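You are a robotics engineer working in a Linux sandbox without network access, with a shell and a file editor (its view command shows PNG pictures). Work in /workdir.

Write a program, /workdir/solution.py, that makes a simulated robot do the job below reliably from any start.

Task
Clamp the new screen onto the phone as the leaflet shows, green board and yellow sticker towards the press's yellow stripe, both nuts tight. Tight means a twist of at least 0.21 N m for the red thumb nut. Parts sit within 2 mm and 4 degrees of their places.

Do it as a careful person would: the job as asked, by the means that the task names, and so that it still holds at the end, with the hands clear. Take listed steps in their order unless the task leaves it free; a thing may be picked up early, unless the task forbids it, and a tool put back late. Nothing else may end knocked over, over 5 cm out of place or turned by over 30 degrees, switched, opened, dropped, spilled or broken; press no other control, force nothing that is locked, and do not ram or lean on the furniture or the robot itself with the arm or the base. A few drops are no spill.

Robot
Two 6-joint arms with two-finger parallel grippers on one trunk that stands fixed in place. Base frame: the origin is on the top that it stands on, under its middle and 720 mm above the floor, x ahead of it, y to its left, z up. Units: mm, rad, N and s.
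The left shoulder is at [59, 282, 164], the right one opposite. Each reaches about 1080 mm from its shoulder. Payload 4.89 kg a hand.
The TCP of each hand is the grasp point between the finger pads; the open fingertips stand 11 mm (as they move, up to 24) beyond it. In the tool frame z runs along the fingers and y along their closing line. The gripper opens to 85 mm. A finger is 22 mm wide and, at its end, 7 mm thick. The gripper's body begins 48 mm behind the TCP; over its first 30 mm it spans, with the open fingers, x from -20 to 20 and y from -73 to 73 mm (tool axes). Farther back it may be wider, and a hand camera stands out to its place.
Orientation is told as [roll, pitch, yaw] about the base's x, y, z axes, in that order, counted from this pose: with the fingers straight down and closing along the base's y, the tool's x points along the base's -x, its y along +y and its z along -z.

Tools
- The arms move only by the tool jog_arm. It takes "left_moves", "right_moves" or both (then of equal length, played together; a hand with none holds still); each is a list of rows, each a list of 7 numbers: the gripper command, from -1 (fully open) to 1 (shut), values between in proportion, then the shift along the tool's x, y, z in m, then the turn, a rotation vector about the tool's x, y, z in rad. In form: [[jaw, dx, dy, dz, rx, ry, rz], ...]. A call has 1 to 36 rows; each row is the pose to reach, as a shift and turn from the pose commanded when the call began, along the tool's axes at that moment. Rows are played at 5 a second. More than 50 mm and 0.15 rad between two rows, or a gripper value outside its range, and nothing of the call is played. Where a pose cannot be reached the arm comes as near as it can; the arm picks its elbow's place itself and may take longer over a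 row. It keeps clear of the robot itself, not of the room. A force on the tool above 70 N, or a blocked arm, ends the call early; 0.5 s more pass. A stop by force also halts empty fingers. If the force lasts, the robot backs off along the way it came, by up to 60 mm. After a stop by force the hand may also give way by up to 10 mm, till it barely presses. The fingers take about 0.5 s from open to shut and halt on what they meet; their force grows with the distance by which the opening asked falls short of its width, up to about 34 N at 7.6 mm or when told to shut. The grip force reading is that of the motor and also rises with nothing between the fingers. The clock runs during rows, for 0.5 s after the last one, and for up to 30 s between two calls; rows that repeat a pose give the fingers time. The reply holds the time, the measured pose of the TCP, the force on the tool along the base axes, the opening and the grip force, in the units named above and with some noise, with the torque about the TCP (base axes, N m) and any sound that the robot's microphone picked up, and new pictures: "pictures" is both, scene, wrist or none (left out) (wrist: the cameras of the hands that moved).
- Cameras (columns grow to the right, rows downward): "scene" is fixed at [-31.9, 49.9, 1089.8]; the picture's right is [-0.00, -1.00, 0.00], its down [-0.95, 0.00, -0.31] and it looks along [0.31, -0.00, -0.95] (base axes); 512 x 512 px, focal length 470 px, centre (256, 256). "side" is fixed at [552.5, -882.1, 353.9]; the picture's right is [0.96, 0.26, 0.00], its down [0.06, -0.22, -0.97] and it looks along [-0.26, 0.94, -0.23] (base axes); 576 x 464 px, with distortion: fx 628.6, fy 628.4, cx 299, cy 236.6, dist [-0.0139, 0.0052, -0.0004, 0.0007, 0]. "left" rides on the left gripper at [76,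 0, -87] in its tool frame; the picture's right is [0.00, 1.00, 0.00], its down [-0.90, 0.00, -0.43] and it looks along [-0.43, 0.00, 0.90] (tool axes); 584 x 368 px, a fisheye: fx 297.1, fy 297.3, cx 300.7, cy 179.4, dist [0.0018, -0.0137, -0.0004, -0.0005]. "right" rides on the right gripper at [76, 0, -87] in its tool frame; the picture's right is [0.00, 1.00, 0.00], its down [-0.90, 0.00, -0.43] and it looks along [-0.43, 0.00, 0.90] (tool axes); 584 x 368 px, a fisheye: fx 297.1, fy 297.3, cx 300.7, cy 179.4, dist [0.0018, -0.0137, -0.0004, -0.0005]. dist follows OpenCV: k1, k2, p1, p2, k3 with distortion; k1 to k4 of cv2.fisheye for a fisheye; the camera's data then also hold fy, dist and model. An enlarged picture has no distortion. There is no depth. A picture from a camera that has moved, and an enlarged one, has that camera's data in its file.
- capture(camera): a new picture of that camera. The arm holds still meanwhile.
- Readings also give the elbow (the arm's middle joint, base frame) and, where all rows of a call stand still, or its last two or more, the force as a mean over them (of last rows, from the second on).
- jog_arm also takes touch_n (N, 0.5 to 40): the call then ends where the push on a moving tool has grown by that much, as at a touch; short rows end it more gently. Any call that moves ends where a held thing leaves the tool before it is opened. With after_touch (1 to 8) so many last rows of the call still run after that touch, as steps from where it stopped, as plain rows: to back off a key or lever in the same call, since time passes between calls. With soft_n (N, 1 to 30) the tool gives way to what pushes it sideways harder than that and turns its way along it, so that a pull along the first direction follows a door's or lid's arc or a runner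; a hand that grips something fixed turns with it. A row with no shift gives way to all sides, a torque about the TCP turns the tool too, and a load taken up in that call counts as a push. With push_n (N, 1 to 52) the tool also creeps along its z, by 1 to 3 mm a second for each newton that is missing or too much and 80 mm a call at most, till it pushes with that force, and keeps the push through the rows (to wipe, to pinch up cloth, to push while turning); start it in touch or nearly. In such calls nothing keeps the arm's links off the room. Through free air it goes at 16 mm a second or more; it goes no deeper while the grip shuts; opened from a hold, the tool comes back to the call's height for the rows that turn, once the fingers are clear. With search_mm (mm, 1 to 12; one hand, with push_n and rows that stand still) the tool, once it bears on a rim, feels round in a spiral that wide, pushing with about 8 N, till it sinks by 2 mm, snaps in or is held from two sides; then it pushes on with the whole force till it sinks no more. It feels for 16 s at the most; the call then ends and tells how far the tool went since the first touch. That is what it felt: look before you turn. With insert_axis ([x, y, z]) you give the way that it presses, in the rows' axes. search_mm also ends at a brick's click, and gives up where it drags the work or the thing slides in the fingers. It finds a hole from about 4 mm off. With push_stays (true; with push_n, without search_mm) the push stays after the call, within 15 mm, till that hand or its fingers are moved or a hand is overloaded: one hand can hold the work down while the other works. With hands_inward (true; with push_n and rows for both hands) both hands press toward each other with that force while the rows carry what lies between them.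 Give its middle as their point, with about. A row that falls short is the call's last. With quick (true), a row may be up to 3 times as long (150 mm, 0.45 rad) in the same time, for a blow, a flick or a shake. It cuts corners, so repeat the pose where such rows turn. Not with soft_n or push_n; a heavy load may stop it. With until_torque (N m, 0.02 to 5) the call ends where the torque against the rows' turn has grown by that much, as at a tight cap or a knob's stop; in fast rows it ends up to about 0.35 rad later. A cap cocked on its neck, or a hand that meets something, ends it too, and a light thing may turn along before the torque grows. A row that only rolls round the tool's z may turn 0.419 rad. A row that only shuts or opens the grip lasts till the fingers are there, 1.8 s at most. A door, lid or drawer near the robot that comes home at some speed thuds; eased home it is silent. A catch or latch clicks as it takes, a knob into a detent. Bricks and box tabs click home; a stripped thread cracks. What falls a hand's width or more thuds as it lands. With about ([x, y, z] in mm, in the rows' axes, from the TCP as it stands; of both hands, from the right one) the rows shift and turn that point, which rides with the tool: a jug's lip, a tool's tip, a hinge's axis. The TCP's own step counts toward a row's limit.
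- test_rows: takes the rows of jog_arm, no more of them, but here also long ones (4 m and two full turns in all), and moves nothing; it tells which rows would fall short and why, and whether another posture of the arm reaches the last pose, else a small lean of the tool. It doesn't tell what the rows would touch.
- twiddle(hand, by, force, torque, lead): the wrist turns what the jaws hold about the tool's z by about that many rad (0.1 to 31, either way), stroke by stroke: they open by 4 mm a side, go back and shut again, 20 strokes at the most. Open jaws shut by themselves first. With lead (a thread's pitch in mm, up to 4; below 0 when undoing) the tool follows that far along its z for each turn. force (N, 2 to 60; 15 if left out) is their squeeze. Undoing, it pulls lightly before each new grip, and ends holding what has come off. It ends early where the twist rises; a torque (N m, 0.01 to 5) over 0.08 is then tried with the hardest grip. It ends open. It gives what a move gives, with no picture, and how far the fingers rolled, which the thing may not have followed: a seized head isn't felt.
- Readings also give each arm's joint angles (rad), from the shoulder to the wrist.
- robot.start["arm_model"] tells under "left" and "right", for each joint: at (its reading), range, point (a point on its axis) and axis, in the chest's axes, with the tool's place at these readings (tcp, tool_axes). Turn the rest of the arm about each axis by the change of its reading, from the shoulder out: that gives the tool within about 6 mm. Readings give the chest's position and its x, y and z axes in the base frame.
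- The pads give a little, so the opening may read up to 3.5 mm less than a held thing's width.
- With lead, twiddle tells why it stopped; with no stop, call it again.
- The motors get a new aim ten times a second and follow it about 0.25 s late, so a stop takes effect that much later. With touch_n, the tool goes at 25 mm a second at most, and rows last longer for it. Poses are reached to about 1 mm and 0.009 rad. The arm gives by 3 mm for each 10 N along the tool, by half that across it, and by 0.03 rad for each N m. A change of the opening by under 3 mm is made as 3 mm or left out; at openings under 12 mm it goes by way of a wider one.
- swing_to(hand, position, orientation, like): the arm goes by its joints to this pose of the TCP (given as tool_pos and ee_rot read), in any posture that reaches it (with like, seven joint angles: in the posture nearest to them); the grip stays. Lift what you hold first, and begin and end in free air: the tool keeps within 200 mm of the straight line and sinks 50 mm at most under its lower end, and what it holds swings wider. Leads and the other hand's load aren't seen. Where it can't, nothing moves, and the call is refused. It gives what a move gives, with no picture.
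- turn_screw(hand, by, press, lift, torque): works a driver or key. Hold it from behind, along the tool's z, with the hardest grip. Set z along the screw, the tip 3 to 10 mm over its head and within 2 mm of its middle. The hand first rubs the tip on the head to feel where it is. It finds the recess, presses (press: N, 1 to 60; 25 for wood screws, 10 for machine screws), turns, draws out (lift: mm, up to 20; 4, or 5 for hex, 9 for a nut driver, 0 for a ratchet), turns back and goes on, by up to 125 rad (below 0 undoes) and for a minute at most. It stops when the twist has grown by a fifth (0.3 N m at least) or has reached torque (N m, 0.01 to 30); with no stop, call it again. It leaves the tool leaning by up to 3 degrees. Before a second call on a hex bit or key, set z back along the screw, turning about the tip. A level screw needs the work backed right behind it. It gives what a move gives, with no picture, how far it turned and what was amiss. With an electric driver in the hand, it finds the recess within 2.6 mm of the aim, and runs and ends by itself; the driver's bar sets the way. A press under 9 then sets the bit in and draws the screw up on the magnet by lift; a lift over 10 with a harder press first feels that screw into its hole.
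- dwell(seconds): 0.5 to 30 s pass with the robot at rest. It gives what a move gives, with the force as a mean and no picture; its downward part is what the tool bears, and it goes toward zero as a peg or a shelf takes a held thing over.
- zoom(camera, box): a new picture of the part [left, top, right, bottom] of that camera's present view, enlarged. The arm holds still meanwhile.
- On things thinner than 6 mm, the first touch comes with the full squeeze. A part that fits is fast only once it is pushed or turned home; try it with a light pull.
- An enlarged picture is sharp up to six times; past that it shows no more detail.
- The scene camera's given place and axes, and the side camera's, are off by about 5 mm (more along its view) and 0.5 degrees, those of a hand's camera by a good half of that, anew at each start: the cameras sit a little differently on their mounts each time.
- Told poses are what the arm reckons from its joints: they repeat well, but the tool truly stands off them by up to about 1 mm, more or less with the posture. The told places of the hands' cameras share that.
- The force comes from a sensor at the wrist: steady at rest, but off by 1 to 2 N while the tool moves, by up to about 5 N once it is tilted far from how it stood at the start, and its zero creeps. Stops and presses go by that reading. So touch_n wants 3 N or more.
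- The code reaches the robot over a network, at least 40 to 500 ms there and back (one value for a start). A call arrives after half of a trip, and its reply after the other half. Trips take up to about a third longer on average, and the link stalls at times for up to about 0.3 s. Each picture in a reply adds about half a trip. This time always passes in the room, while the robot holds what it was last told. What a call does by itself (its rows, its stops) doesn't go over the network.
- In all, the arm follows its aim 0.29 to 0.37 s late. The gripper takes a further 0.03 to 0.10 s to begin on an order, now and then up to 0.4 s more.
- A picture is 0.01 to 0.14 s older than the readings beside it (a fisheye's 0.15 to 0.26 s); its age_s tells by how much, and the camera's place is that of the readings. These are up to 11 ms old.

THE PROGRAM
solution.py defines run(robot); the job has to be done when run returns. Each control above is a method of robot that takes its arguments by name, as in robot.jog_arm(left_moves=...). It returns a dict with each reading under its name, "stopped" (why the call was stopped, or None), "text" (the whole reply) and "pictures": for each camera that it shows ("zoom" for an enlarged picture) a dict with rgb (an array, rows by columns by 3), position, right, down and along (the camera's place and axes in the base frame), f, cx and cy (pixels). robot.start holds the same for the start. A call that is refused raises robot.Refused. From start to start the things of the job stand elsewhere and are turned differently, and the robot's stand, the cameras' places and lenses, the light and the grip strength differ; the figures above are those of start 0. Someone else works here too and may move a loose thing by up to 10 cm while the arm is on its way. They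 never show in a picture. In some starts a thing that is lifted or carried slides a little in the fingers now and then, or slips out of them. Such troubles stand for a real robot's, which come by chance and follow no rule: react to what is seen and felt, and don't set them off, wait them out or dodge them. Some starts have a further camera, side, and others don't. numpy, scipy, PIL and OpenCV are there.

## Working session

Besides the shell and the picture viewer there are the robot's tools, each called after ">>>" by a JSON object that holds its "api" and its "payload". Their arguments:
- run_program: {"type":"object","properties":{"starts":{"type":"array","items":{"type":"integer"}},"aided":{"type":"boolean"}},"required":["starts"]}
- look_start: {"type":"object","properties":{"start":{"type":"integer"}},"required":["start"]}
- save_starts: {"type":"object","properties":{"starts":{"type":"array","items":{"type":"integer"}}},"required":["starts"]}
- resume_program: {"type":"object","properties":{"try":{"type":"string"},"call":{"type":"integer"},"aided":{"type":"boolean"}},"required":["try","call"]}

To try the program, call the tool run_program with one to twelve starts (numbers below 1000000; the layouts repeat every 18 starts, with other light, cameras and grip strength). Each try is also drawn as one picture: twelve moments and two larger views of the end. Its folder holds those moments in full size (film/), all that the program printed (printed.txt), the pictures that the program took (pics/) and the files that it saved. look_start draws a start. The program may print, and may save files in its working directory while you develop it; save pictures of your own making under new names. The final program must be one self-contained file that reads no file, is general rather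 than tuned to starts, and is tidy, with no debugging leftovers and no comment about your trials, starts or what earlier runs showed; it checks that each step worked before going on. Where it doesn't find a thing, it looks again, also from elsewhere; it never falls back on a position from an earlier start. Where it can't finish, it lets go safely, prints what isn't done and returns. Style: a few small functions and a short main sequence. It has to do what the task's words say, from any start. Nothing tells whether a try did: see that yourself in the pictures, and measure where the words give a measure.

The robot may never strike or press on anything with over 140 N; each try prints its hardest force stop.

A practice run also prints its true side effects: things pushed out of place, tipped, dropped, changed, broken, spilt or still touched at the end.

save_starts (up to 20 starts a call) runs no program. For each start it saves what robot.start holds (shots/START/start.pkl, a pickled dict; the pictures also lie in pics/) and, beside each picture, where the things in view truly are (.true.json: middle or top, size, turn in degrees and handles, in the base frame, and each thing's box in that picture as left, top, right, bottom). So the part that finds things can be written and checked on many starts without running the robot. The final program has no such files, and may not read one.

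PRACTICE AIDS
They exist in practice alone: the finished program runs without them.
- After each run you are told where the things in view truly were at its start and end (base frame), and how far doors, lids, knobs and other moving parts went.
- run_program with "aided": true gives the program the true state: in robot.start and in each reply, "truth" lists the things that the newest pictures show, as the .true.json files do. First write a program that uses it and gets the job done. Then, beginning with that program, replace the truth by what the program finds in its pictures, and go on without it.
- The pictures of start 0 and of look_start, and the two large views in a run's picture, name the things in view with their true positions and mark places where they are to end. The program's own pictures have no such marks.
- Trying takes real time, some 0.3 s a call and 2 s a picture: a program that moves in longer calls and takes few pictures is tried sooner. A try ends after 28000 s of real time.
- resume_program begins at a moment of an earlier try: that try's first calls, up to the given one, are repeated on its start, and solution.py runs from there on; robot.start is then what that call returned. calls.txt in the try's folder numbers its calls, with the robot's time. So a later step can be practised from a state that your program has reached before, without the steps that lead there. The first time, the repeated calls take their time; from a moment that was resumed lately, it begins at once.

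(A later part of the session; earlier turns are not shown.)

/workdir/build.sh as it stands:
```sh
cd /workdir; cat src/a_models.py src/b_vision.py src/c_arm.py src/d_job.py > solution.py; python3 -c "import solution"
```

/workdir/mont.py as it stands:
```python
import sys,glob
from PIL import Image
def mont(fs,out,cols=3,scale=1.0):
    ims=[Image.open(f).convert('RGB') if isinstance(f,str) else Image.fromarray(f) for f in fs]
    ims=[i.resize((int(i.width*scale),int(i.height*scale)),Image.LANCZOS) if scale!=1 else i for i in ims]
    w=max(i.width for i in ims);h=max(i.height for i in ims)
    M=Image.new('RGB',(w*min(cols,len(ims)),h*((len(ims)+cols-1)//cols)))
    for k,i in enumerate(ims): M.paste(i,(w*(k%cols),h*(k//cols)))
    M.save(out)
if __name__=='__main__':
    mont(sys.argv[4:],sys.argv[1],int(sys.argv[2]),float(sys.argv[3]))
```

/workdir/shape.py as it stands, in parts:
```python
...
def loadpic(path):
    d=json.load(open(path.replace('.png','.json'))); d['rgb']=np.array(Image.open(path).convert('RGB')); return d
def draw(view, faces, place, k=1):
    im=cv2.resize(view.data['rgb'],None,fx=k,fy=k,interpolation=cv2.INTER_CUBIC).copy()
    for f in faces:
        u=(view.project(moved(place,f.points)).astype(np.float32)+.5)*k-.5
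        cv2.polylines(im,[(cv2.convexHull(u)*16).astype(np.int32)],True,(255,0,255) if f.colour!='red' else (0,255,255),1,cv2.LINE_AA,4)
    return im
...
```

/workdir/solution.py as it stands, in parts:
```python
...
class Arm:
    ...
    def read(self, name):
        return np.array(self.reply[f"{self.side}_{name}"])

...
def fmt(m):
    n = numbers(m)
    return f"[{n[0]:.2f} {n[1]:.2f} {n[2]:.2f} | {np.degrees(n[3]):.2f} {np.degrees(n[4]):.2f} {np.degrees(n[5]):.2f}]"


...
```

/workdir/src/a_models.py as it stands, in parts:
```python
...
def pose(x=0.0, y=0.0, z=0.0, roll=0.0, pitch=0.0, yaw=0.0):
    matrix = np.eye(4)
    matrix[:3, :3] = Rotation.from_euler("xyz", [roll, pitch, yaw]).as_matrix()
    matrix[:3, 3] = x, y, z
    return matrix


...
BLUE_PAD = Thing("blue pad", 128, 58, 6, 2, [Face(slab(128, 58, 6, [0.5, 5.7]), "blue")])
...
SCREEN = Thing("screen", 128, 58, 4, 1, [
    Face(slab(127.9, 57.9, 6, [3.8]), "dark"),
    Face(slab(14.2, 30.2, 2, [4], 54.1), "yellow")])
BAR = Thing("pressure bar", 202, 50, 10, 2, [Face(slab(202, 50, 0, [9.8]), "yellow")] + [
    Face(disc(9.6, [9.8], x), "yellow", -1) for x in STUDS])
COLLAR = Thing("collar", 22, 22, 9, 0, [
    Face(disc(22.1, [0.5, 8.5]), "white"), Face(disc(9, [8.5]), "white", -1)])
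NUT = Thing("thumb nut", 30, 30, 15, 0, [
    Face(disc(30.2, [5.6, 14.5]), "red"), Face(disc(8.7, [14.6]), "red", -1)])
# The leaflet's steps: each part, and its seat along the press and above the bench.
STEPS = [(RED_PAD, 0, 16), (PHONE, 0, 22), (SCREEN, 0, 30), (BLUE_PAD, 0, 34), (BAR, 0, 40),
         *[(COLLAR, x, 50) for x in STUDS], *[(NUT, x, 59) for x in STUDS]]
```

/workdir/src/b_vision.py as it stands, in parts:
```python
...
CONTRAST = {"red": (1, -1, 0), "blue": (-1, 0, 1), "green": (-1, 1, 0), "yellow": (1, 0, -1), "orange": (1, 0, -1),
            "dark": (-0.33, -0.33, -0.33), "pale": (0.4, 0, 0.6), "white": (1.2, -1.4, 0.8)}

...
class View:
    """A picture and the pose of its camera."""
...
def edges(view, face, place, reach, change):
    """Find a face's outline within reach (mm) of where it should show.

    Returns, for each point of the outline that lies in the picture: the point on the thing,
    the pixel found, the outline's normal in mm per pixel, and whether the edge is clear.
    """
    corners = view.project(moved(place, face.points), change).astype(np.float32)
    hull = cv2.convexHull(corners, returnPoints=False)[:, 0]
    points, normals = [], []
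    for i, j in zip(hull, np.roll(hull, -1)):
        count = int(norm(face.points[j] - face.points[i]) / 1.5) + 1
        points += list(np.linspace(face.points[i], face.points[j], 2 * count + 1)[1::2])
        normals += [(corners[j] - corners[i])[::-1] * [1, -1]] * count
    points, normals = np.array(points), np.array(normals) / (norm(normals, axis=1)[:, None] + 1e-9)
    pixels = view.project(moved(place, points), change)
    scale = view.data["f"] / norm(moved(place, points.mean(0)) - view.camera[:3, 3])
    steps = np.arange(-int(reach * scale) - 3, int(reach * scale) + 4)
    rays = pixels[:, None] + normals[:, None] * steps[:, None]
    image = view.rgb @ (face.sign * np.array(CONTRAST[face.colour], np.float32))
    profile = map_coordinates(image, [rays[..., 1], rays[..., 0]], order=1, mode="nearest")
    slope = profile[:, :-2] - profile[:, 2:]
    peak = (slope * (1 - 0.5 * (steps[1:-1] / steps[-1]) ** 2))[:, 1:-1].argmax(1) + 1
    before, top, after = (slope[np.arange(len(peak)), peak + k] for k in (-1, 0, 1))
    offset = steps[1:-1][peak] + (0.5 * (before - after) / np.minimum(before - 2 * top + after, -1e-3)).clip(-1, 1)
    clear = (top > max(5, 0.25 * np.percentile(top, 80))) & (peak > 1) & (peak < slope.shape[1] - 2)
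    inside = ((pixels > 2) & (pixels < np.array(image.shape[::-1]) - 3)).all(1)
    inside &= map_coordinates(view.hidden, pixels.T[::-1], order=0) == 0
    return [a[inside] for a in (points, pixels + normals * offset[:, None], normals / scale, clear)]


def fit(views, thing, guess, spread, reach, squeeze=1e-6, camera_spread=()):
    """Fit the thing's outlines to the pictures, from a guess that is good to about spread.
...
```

>>> {"api": "run_program", "payload": {"starts": [17]}}

```text
start 17: the program ran to its end; ended at 599 s after 239 calls; force stops 0; side effects: pr nut1 is still touched; picture: runs/013_start17/film.png
truly, at the start (base frame, mm): red press pad middle [81.0, 165.0, 3.0], turned 88.0 degrees; white phone body middle [320.0, 259.0, 4.0], turned -171.0 degrees; new phone screen middle [454.0, 82.0, 10.0], turned -88.0 degrees; blue press pad middle [218.0, -153.0, 3.0], turned 0.0 degrees; gold pressure bar middle [373.0, -37.0, 5.0], turned -95.0 degrees; white collar middle [176.0, -234.0, 5.0], turned 42.0 degrees; white collar middle [124.0, 43.0, 5.0], turned -21.0 degrees; red thumb nut middle [467.0, -206.0, 8.0], turned -51.0 degrees; red thumb nut middle [369.0, -200.0, 8.0], turned 36.0 degrees; small white monitor middle [505.0, -385.0, 43.0], turned -90.0 degrees; black thumb nut middle [423.0, -280.0, 8.0], turned -90.0 degrees; screen press leaflet middle [623.0, -11.0, 133.0], turned -91.0 degrees; short orange spacer middle [430.0, -357.0, 10.0], turned -90.0 degrees; black thumb nut middle [365.0, -280.0, 8.0], turned -90.0 degrees; monitor rest middle [505.0, -385.0, 9.0], turned -90.0 degrees; long black spacer middle [430.0, -425.0, 28.0], turned -90.0 degrees
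truly, at the end (base frame, mm): red press pad middle [272.0, 60.0, 19.0], turned 90.0 degrees; white phone body middle [272.0, 59.0, 26.0], turned -90.0 degrees; new phone screen middle [272.0, 60.0, 30.0], turned -90.0 degrees; blue press pad middle [272.0, 60.0, 35.0], turned 90.0 degrees; gold pressure bar middle [272.0, 60.0, 43.0], turned -90.0 degrees; white collar middle [272.0, -26.0, 52.0], turned 24.0 degrees; white collar middle [315.0, 189.0, 10.0], turned -174.0 degrees; red thumb nut middle [467.0, -206.0, 8.0], turned -51.0 degrees; red thumb nut middle [272.0, 146.0, 84.0], turned 170.0 degrees; screen press middle [272.0, 60.0, 37.0], turned -90.0 degrees; screen rest middle [454.0, 82.0, 4.0], turned -88.0 degrees; screen press leaflet middle [623.0, -11.0, 133.0], turned -91.0 degrees; gold board clamp middle [250.0, -280.0, 4.0], turned -90.0 degrees; gold board clamp middle [305.0, -280.0, 4.0], turned -90.0 degrees; black thumb nut middle [365.0, -280.0, 8.0], turned -90.0 degrees
0.71 0.03] 0.59 21.7
  before [-0.64 -0.11 27.88 | 0.11 -0.00 -0.29] [0.8 0.4 0.1]
  in hand [-3.36 0.47 -22.71 | 0.18 15.28 0.05] 0.6 21.7
  down False [-0.89 -0.35 26.36 | 0.17 4.56 -0.28] [ 0.6 -0.1  0.6] [0.01 0.06 0.03]
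  in hand [-4.92 0.33 -20.88 | 0.19 16.34 0.05] 0.57 21.7
  before [0.06 -0.34 27.98 | -0.21 -0.04 -0.22] [ 0.8 -0.8  2.4]
  in hand [-3.72 0.17 -20.31 | -0.06 31.40 0.03] 0.69 20.3
  down False [1.65 -0.40 26.26 | -0.47 15.01 -0.34] [0.4 0.4 2. ] [0.05 0.01 0.01]
  in hand [-4.80 0.30 -18.91 | -0.12 31.86 0.03] 0.51 20.3
  before [-0.09 0.61 26.72 | 0.20 -0.05 0.20] [0.4 0.1 0.9]
  in hand [-5.43 0.24 -18.00 | -0.15 33.07 0.03] 0.56 20.3
  down False [-1.20 0.54 26.95 | 0.18 1.15 0.20] [ 0.6 -0.2  0.9] [0.07 0.06 0.05]
  press [0.06 -0.11 -0.22 | -0.01 0.01 -0.07] 1.0
  seated [-0.46 -0.46 -2.55 | -0.77 0.11 0.14] 0.07
===== collar 465.7
  hover left [('[175.13 -233.31 -0.26 | -0.07 -0.12 -4.73]', 0.71)]
  low [175.22 -233.69 0.09 | -0.02 -0.11 -2.30] 0.95
  grip True [-0.33 0.38 -26.82 | -0.02 -0.22 -0.00] 20.3 20.8 [ 0.9  0.  -0.5]
  in hand [0.17 -0.04 -26.91 | 0.01 -3.28 -0.00] 0.69 20.3
  press [-0.20 1.21 -0.28 | -0.06 0.01 0.19] 0.97
  in hand [0.27 -0.12 -27.33 | -0.03 -1.81 -0.00] 0.69 20.3
  before [0.59 0.47 26.68 | 0.08 0.19 -0.24] [ 0.5 -0.2 -1.2]
  in hand [-2.68 -0.46 -23.69 | -0.01 3.36 -0.00] 0.58 20.3
  down True [-2.74 0.03 1.22 | 0.11 5.36 -0.23] [ 0.3  0.  -0.5] [-0.03  0.04  0.01]
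  press [0.13 -0.34 -0.03 | -0.03 -0.02 -0.14] 0.93
  seated [-0.42 0.22 -1.73 | 0.09 -0.13 -0.00] 0.65
===== thumb nut 535.3
  hover right [('[369.51 -201.16 -0.30 | -0.13 -0.27 6.06]', 0.81)]
  low [369.26 -200.54 0.19 | 0.04 -0.20 -2.58] 0.98
  grip True [0.01 -0.46 -27.41 | -0.24 -0.01 0.00] 29.7 20.2 [0.3 0.1 0.3]
  in hand [1.11 -0.02 -27.82 | -0.12 -0.57 0.00] 0.76 29.7
  press [-0.11 -0.78 -0.43 | -0.03 0.02 0.02] 0.88
  in hand [0.74 -0.03 -27.40 | 0.06 -0.72 0.00] 0.65 29.7
  before [-0.05 -0.40 17.79 | -0.05 -0.09 -0.04] [0.  0.3 0.5]
([[0.0009922586830309887, -0.9999995077112319, 0.0, 272.48646347923136], [0.9999995077112319, 0.0009922586830309887, 0.0, 145.89551393824257], [0.0, 0.0, 1.0, 59.0], [0.0, 0.0, 0.0, 1.0]], [[0.9999202028051621, -3.568488967228985e-05, -0.012632764886292443, 0.7427823552423263], [2.192201063299029e-05, 0.9999994061500673, -0.0010895957683304622, -0.026499309146061023], [0.012632796266430645, 0.0010892318860384784, 0.999919609784901, -27.402571796192646], [0.0, 0.0, 0.0, 1.0]], 'right')
stop here
```

```bash
cd /workdir && head -90 runs/013_start17/printed.txt | cut -c1-170; ls runs/013_start17/pics | grep png | tr '\n' ' '
```

```text
cal left [271.55 59.91 0.00 | -0.19 -0.09 89.98] 0.82 [-77.23 4.03 82.88 | 154.15 0.08 90.04]
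cal right [272.88 59.84 0.00 | -0.18 -0.08 89.95] 0.82 [-73.45 0.51 78.94 | 154.66 0.06 89.54]
===== red pad 135.4
  hover right [('[82.15 165.05 0.19 | -0.13 0.20 88.12]', 1.0)]
  low [81.31 165.08 0.36 | -0.18 0.17 88.13] 1.0
  grip True [-0.27 0.02 -21.54 | -0.07 0.06 -0.10] 56.0 20.4 [ 0.3 -0.4  3.5]
  in hand [0.32 0.05 -21.99 | -0.08 -0.36 0.03] 0.86 56.0
  press [0.02 0.29 -0.07 | -0.01 -0.05 -0.09] 0.8
  in hand [0.39 0.04 -22.04 | -0.05 -0.29 0.01] 0.84 56.0
  press [0.02 -0.11 0.16 | -0.03 0.00 0.09] 0.82
  before [0.05 0.40 22.10 | 0.21 -0.12 -0.16] [ 0.4  0.  -0.1]
  in hand [0.59 0.07 -22.21 | -0.16 -0.30 -0.01] 0.82 56.3
  down True [1.03 -0.35 -0.27 | -0.13 -0.07 -0.12] [ 0.1 -0.9  4.9] [0.06 0.03 0.01]
  press [-0.35 -0.33 -0.12 | -0.02 0.01 0.16] 0.88
  seated [0.81 -0.35 -0.43 | -0.42 0.10 -0.12] 0.91
===== phone body 179.6
  hover left [('[319.04 258.72 0.21 | -0.00 -0.03 9.34]', 0.95)]
  low [319.16 258.92 0.23 | -0.00 -0.10 9.36] 1.0
  grip True [-0.94 0.47 -21.57 | -0.00 0.07 -0.15] 58.1 20.3 [ 0.3  0.  -0.8]
  in hand [-0.98 0.00 -21.55 | 0.03 0.07 -0.02] 0.9 58.1
  press [0.33 1.16 -0.13 | -0.01 -0.05 -0.02] 0.88
  in hand [-1.07 -0.01 -21.50 | 0.01 0.08 -0.03] 0.81 58.1
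  press [0.02 0.17 0.24 | -0.02 -0.03 0.02] 0.87
  before [-0.12 -0.34 15.96 | 0.03 -0.11 -0.04] [ 0.   0.3 -0.8]
  in hand [-0.99 -0.01 -21.61 | 0.02 0.02 -0.02] 0.84 58.1
  down True [-0.45 -0.23 -0.25 | 0.04 -0.18 -0.04] [-0.5  0.8  4.1] [ 0.01  0.07 -0.01]
  press [0.14 -0.04 0.12 | -0.01 -0.03 -0.02] 0.89
  seated [-0.40 -0.01 -0.28 | 0.00 -0.20 -0.03] 0.85
===== screen 266.9
  hover left [('[454.06 81.37 7.20 | 0.02 -0.63 91.66]', 0.93)]
  low [453.53 81.41 7.70 | -0.02 -0.19 91.68] 0.84
  grip True [-0.37 0.08 -21.00 | -0.02 0.04 -0.11] 58.1 20.8 [ 0.5 -0.1 -0.3]
  in hand [-0.48 -0.06 -20.41 | -0.30 -0.02 -0.04] 0.91 58.1
  press [-0.01 0.28 -0.18 | -0.03 -0.04 0.03] 0.84
  in hand [-0.51 -0.02 -20.30 | -0.45 0.11 -0.06] 0.67 58.1
  press [-0.15 -0.05 0.19 | -0.03 -0.04 0.04] 0.89
  before [0.15 0.08 8.41 | 0.04 -0.02 -0.09] [ 0.2 -0.3 -0.7]
  in hand [-0.57 -0.02 -20.32 | -0.50 0.04 -0.06] 0.6 58.1
  down True [-0.01 -0.32 -2.12 | -0.01 -0.10 -0.09] [0.2 0.3 2.1] [0.02 0.09 0.  ]
  press [0.05 -0.07 0.09 | -0.01 -0.03 -0.00] 0.92
  seated [-0.22 -0.30 -1.94 | -0.04 -0.18 -0.04] 0.69
===== blue pad 311.3
  hover right [('[218.06 -153.15 0.36 | 0.13 0.40 0.00]', 1.0)]
  low [218.40 -152.77 0.34 | -0.02 0.08 0.00] 1.0
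  grip True [0.06 -0.06 -21.56 | 0.26 0.20 0.12] 56.3 21.0 [-0.1 -0.5  3. ]
  in hand [-0.22 0.07 -21.76 | 0.22 -0.16 0.14] 0.91 56.0
  press [-0.18 -1.35 -0.13 | -0.02 -0.03 -0.12] 0.84
  in hand [0.03 0.06 -21.96 | 0.21 -0.17 0.11] 0.86 56.0
  press [-0.08 0.35 0.03 | -0.03 0.02 0.10] 0.86
  before [0.31 -0.32 3.81 | 0.12 -0.08 0.03] [ 0.8 -0.3 -0.3]
  in hand [0.07 0.07 -22.11 | 0.26 -0.38 0.11] 0.84 56.0
  down True [-0.20 -0.21 -2.14 | 0.18 -0.40 0.03] [0.8 0.4 1.1] [0.01 0.09 0.01]
  press [0.08 -0.02 -0.01 | -0.01 -0.01 0.07] 0.92
  seated [-0.24 -0.09 -1.60 | -0.02 0.06 0.04] 1.0
===== pressure bar 384.0
  hover right [('[373.55 -38.24 -0.04 | 0.10 -0.21 85.40]', 0.87)]
  low [373.24 -37.72 -0.28 | -0.08 -0.17 85.41] 0.99
  grip True [0.05 -0.11 -23.58 | 0.20 -0.05 -0.08] 50.0 21.2 [-0.7  0.8  0.8]
  in hand [-0.34 0.05 -23.32 | 0.20 0.03 -0.14] 0.97 50.0
  press [-0.14 0.11 0.05 | 0.00 -0.00 0.02] 0.92
  in hand [-0.24 0.05 -23.33 | 0.14 0.07 -0.14] 0.95 50.0
  before [0.39 -0.15 37.47 | 0.03 0.07 -0.22] [ 0.8 -0.5 -2.1]
  in hand [-0.14 0.08 -23.39 | 0.16 0.02 -0.14] 0.86 50.0
  down True [-0.17 0.26 -2.09 | -0.01 -0.09 0.29] [ 0.4  0.  -0.7] [0.06 0.06 0.  ]
  press [-0.02 0.03 -0.12 | -0.01 0.02 0.01] 0.92
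  seated [-0.28 -0.15 -2.15 | 0.06 -0.12 0.28] 0.91
===== collar 420.1
  hover right [('[125.02 43.08 -0.17 | -0.08 -0.04 -3.45]', 0.7)]
  low [124.48 42.95 -0.21 | -0.13 -0.15 5.55] 0.69
  grip True [-0.18 -0.10 -26.61 | 0.16 0.10 0.00] 21.7 20.9 [0.4 0.1 0.4]
  in hand [-0.13 0.53 -25.92 | 0.18 4.34 0.01] 0.45 21.7
  press [0.25 0.42 -0.58 | -0.03 0.02 -0.06] 0.88
  in hand [-1.06 0.60 -25.00 | 0.21 2.96 0.01] 0.55 21.7
  before [0.46 -0.89 26.78 | -0.19 0.15 0.18] [ 0.3 -0.2  0.4]
  in hand [-2.16 0.68 -23.92 | 0.18 9.84 0.03] 0.59 21.7
  down False [-0.20 -0.00 26.10 | -0.22 7.03 0.15] [ 0.7 -0.6  0.4] [0.09 0.09 0.01]
  in hand [-2.70 0.72 -23.22 | 0.11 10.71 0.03] 0.59 21.7
  before [-0.64 -0.11 27.88 | 0.11 -0.00 -0.29] [0.8 0.4 0.1]
  in hand [-3.36 0.47 -22.71 | 0.18 15.28 0.05] 0.6 21.7
  down False [-0.89 -0.35 26.36 | 0.17 4.56 -0.28] [ 0.6 -0.1  0.6] [0.01 0.06 0.03]
  in hand [-4.92 0.33 -20.88 | 0.19 16.34 0.05] 0.57 21.7
  before [0.06 -0.34 27.98 | -0.21 -0.04 -0.22] [ 0.8 -0.8  2.4]
  in hand [-3.72 0.17 -20.31 | -0.06 31.40 0.03] 0.69 20.3
  down False [1.65 -0.40 26.26 | -0.47 15.01 -0.34] [0.4 0.4 2. ] [0.05 0.01 0.01]
  in hand [-4.80 0.30 -18.91 | -0.12 31.86 0.03] 0.51 20.3
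  before [-0.09 0.61 26.72 | 0.20 -0.05 0.20] [0.4 0.1 0.9]
  in hand [-5.43 0.24 -18.00 | -0.15 33.07 0.03] 0.56 20.3
  down False [-1.20 0.54 26.95 | 0.18 1.15 0.20] [ 0.6 -0.2  0.9] [0.07 0.06 0.05]
  press [0.06 -0.11 -0.22 | -0.01 0.01 -0.07] 1.0
  seated [-0.46 -0.46 -2.55 | -0.77 0.11 0.14] 0.07
000_left.png 000_right.png 000_scene.png 000_side.png 008_left.png 012_left.png 015_zoom.png 018_zoom.png 021_zoom.png 024_zoom.png 039_right.png 043_right.png 049_zoom.png 051_zoom.png 054_zoom.png 056_zoom.png 062_right.png 064_zoom.png 071_zoom.png 075_zoom.png 078_zoom.png 082_zoom.png 094_left.png 096_zoom.png 105_zoom.png 108_zoom.png 111_zoom.png 115_zoom.png 119_left.png 121_zoom.png 128_zoom.png 131_zoom.png 134_zoom.png 137_zoom.png 149_right.png 151_zoom.png 158_zoom.png 161_zoom.png 165_zoom.png 168_zoom.png 171_right.png 173_zoom.png 180_zoom.png 183_zoom.png 187_zoom.png 190_zoom.png 194_right.png 196_zoom.png 202_zoom.png 205_zoom.png 209_zoom.png 211_zoom.png 214_zoom.png 216_zoom.png 219_zoom.png 221_zoom.png 224_zoom.png 227_zoom.png 238_left.png 240_zoom.png 247_zoom.png 251_zoom.png 254_zoom.png 257_zoom.png 268_right.png 270_zoom.png 278_zoom.png 281_zoom.png 
```

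```bash
cd /workdir && P=runs/013_start17/pics; python3 mont.py v/a.png 4 0.8 $P/196_zoom.png $P/202_zoom.png $P/205_zoom.png $P/209_zoom.png $P/240_zoom.png $P/247_zoom.png $P/251_zoom.png $P/254_zoom.png $P/257_zoom.png $P/278_zoom.png $P/281_zoom.png $P/134_zoom.png
```

```text
(no output)
```

View /workdir/v/a.png

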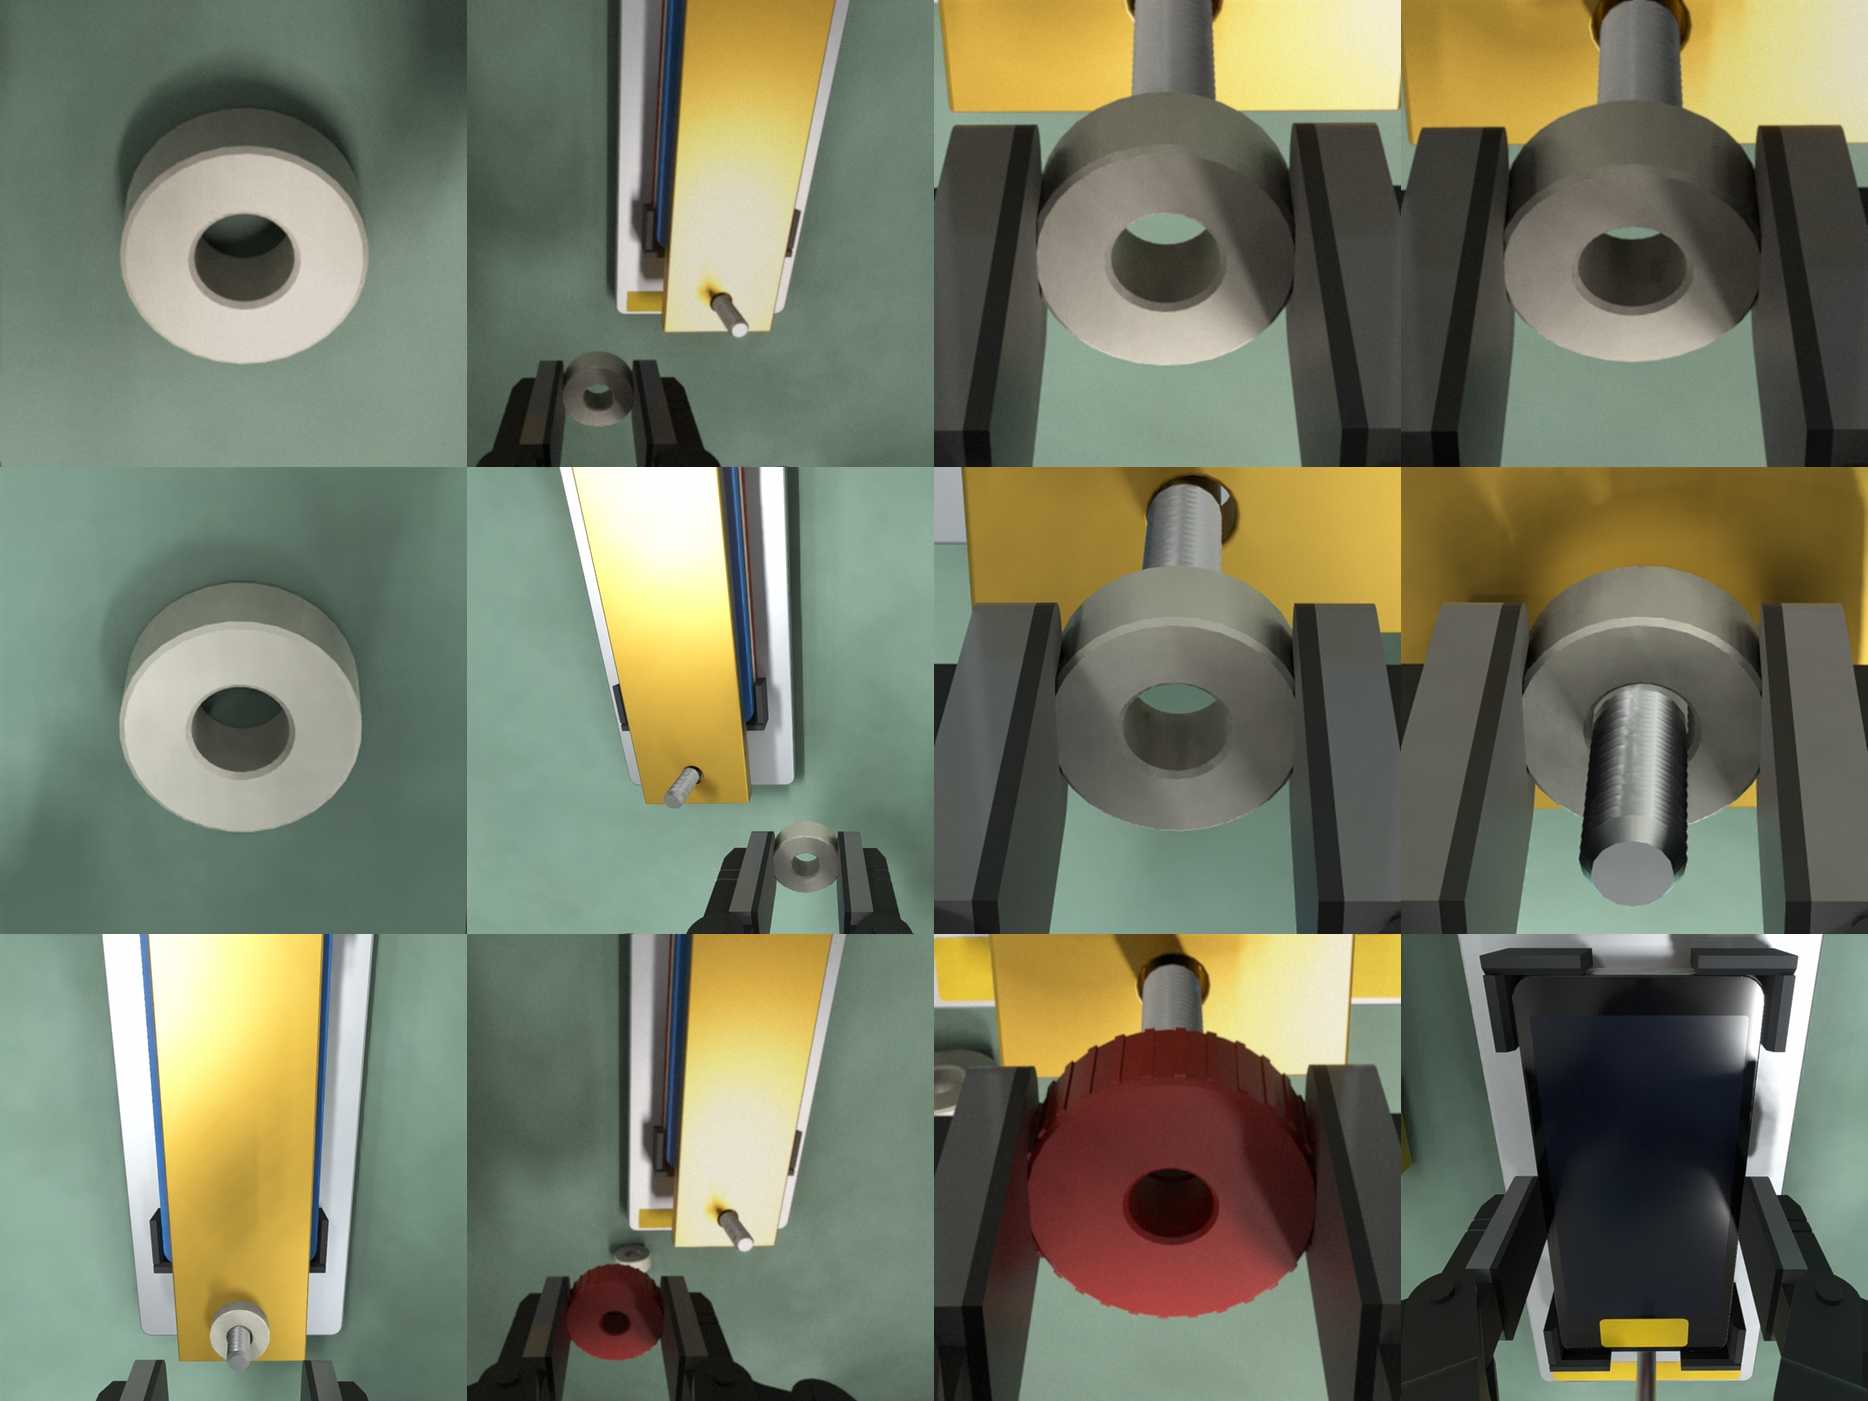

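```bash
cd /workdir && python3 - <<'EOF'
s=open('src/b_vision.py').read()
old=s[s.index('    image = view.rgb @ (face.sign'):s.index('    peak = (slope *')]
new='''    profile = cv2.remap(view.rgb, rays.astype(np.float32), None, cv2.INTER_LINEAR, borderMode=cv2.BORDER_REPLICATE)
    if face.colour in CONTRAST:
        slope = (profile[:, :-2] - profile[:, 2:]) @ CONTRAST[face.colour] * face.sign
    else:  # white may show lighter or darker than its ground
        ratio = np.log((profile[:, :-2] + 20) / (profile[:, 2:] + 20))
        slope = 250 * norm(ratio - 0.6 * ratio.mean(2, keepdims=True), axis=2)
'''
s=s.replace(old,new).replace(', "white": (1.2, -1.4, 0.8)}','}').replace("np.array(image.shape[::-1])","np.array(view.hidden.shape[::-1])")
open('src/b_vision.py','w').write(s)
s=open('src/a_models.py').read()
s=s.replace("(SCREEN, 0, 30), (BLUE_PAD, 0, 34), (BAR, 0, 40)","(SCREEN, 0, 28), (BLUE_PAD, 0, 32), (BAR, 0, 38)").replace("(COLLAR, x, 50)","(COLLAR, x, 48)").replace("(NUT, x, 59)","(NUT, x, 57)")
open('src/a_models.py','w').write(s)
EOF
bash build.sh; cat > sh8.py <<'EOF'
from shape import *
import solution as S
M={'left':pose(-77.23,4.03,82.88,*np.radians([154.15,0.08,90.04])),'right':pose(-73.45,.51,78.94,*np.radians([154.66,.06,89.54]))}
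ims=[]
for run,n,side in ((13,202,'right'),(13,205,'right'),(13,209,'right'),(13,214,'right'),(13,219,'right'),(13,247,'left'),(13,251,'left'),(13,254,'left'),(9,224,'left'),(9,226,'left'),(9,246,'left'),(9,249,'left')):
    v=View(loadpic(f'runs/{run:03d}_start17/pics/{n:03d}_zoom.png'),M[side])
    for g in (pose(0,0,-26.7),pose(3,0,-28),pose(-3,0,-26)):
        seen,sup,_=S.fit([v],COLLAR,g,(4,1,2,.01,.08,.02),6)
        print(n,fmt(seen),round(sup,2),end='   ')
    print()
    ims.append(draw(v,COLLAR.faces,seen))
mont(ims,'v/a.png',4,.8)
EOF
python3 sh8.py
```

```text
202 [-9.73 1.08 -18.55 | 0.05 31.52 -0.09] 0.4   202 [0.85 0.09 -27.28 | -0.09 -1.96 0.00] 0.85   202 [-3.10 0.00 -27.53 | -0.01 27.11 0.01] 0.44   
205 [-2.21 0.01 -29.39 | 0.01 26.02 -0.01] 0.57   205 [0.51 0.05 -26.98 | 0.02 -1.26 0.01] 0.91   205 [-2.27 0.00 -29.05 | 0.00 25.14 0.01] 0.58   
209 [-0.59 -0.02 -30.23 | -0.01 25.92 0.02] 0.54   209 [0.46 0.02 -27.35 | -0.00 5.00 -0.00] 0.88   209 [-1.25 -0.04 -29.79 | -0.03 28.91 0.07] 0.56   
214 [-0.12 0.05 -26.78 | -0.04 11.98 0.03] 0.88   214 [0.32 0.04 -27.32 | -0.04 11.28 0.03] 0.89   214 [-0.90 0.00 -29.61 | -0.03 30.93 0.06] 0.57   
219 [2.68 -0.02 -31.38 | -0.12 34.73 0.28] 0.53   219 [2.76 -0.02 -31.50 | -0.13 34.66 0.29] 0.53   219 [-1.64 0.07 -28.22 | -0.01 -26.88 -0.06] 0.37   
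247 [-12.72 0.14 -12.19 | 0.05 8.33 -0.12] 0.49   247 [-12.66 0.10 -12.18 | 0.07 10.60 -0.12] 0.49   247 [-12.68 0.13 -12.23 | 0.03 8.14 -0.09] 0.49   
251 [-0.01 -0.10 -27.05 | 0.03 -0.88 -0.07] 0.79   251 [0.26 -0.12 -27.37 | 0.03 -1.20 -0.07] 0.8   251 [-0.13 -0.09 -26.91 | 0.02 -0.96 -0.07] 0.81   
254 [-0.09 -0.10 -27.18 | 0.03 0.37 0.02] 0.66   254 [0.21 -0.11 -27.55 | 0.04 0.05 0.03] 0.67   254 [-0.24 -0.09 -26.98 | 0.02 0.52 0.02] 0.66   
224 [-1.09 -0.06 -26.69 | -0.03 -0.03 -0.05] 0.76   224 [-0.86 -0.05 -26.96 | -0.03 -0.33 -0.06] 0.77   224 [-1.28 -0.05 -26.46 | -0.02 0.22 -0.05] 0.75   
226 [-1.00 -0.04 -26.76 | -0.03 -0.26 -0.05] 0.79   226 [-0.70 -0.04 -27.11 | -0.03 -0.61 -0.06] 0.79   226 [-1.18 -0.03 -26.55 | -0.04 -0.04 -0.05] 0.77   
246 [-0.69 -0.14 -27.13 | -0.03 0.21 0.03] 0.81   246 [-0.26 -0.18 -27.64 | -0.04 -0.16 0.04] 0.79   246 [-0.86 -0.12 -26.92 | -0.02 0.39 0.02] 0.81   
249 [-0.80 -0.08 -26.93 | -0.01 -0.10 0.02] 0.89   249 [-0.53 -0.12 -27.27 | -0.02 -0.27 0.02] 0.87   249 [-9.72 1.22 -20.59 | -0.03 31.18 0.04] 0.38   
```

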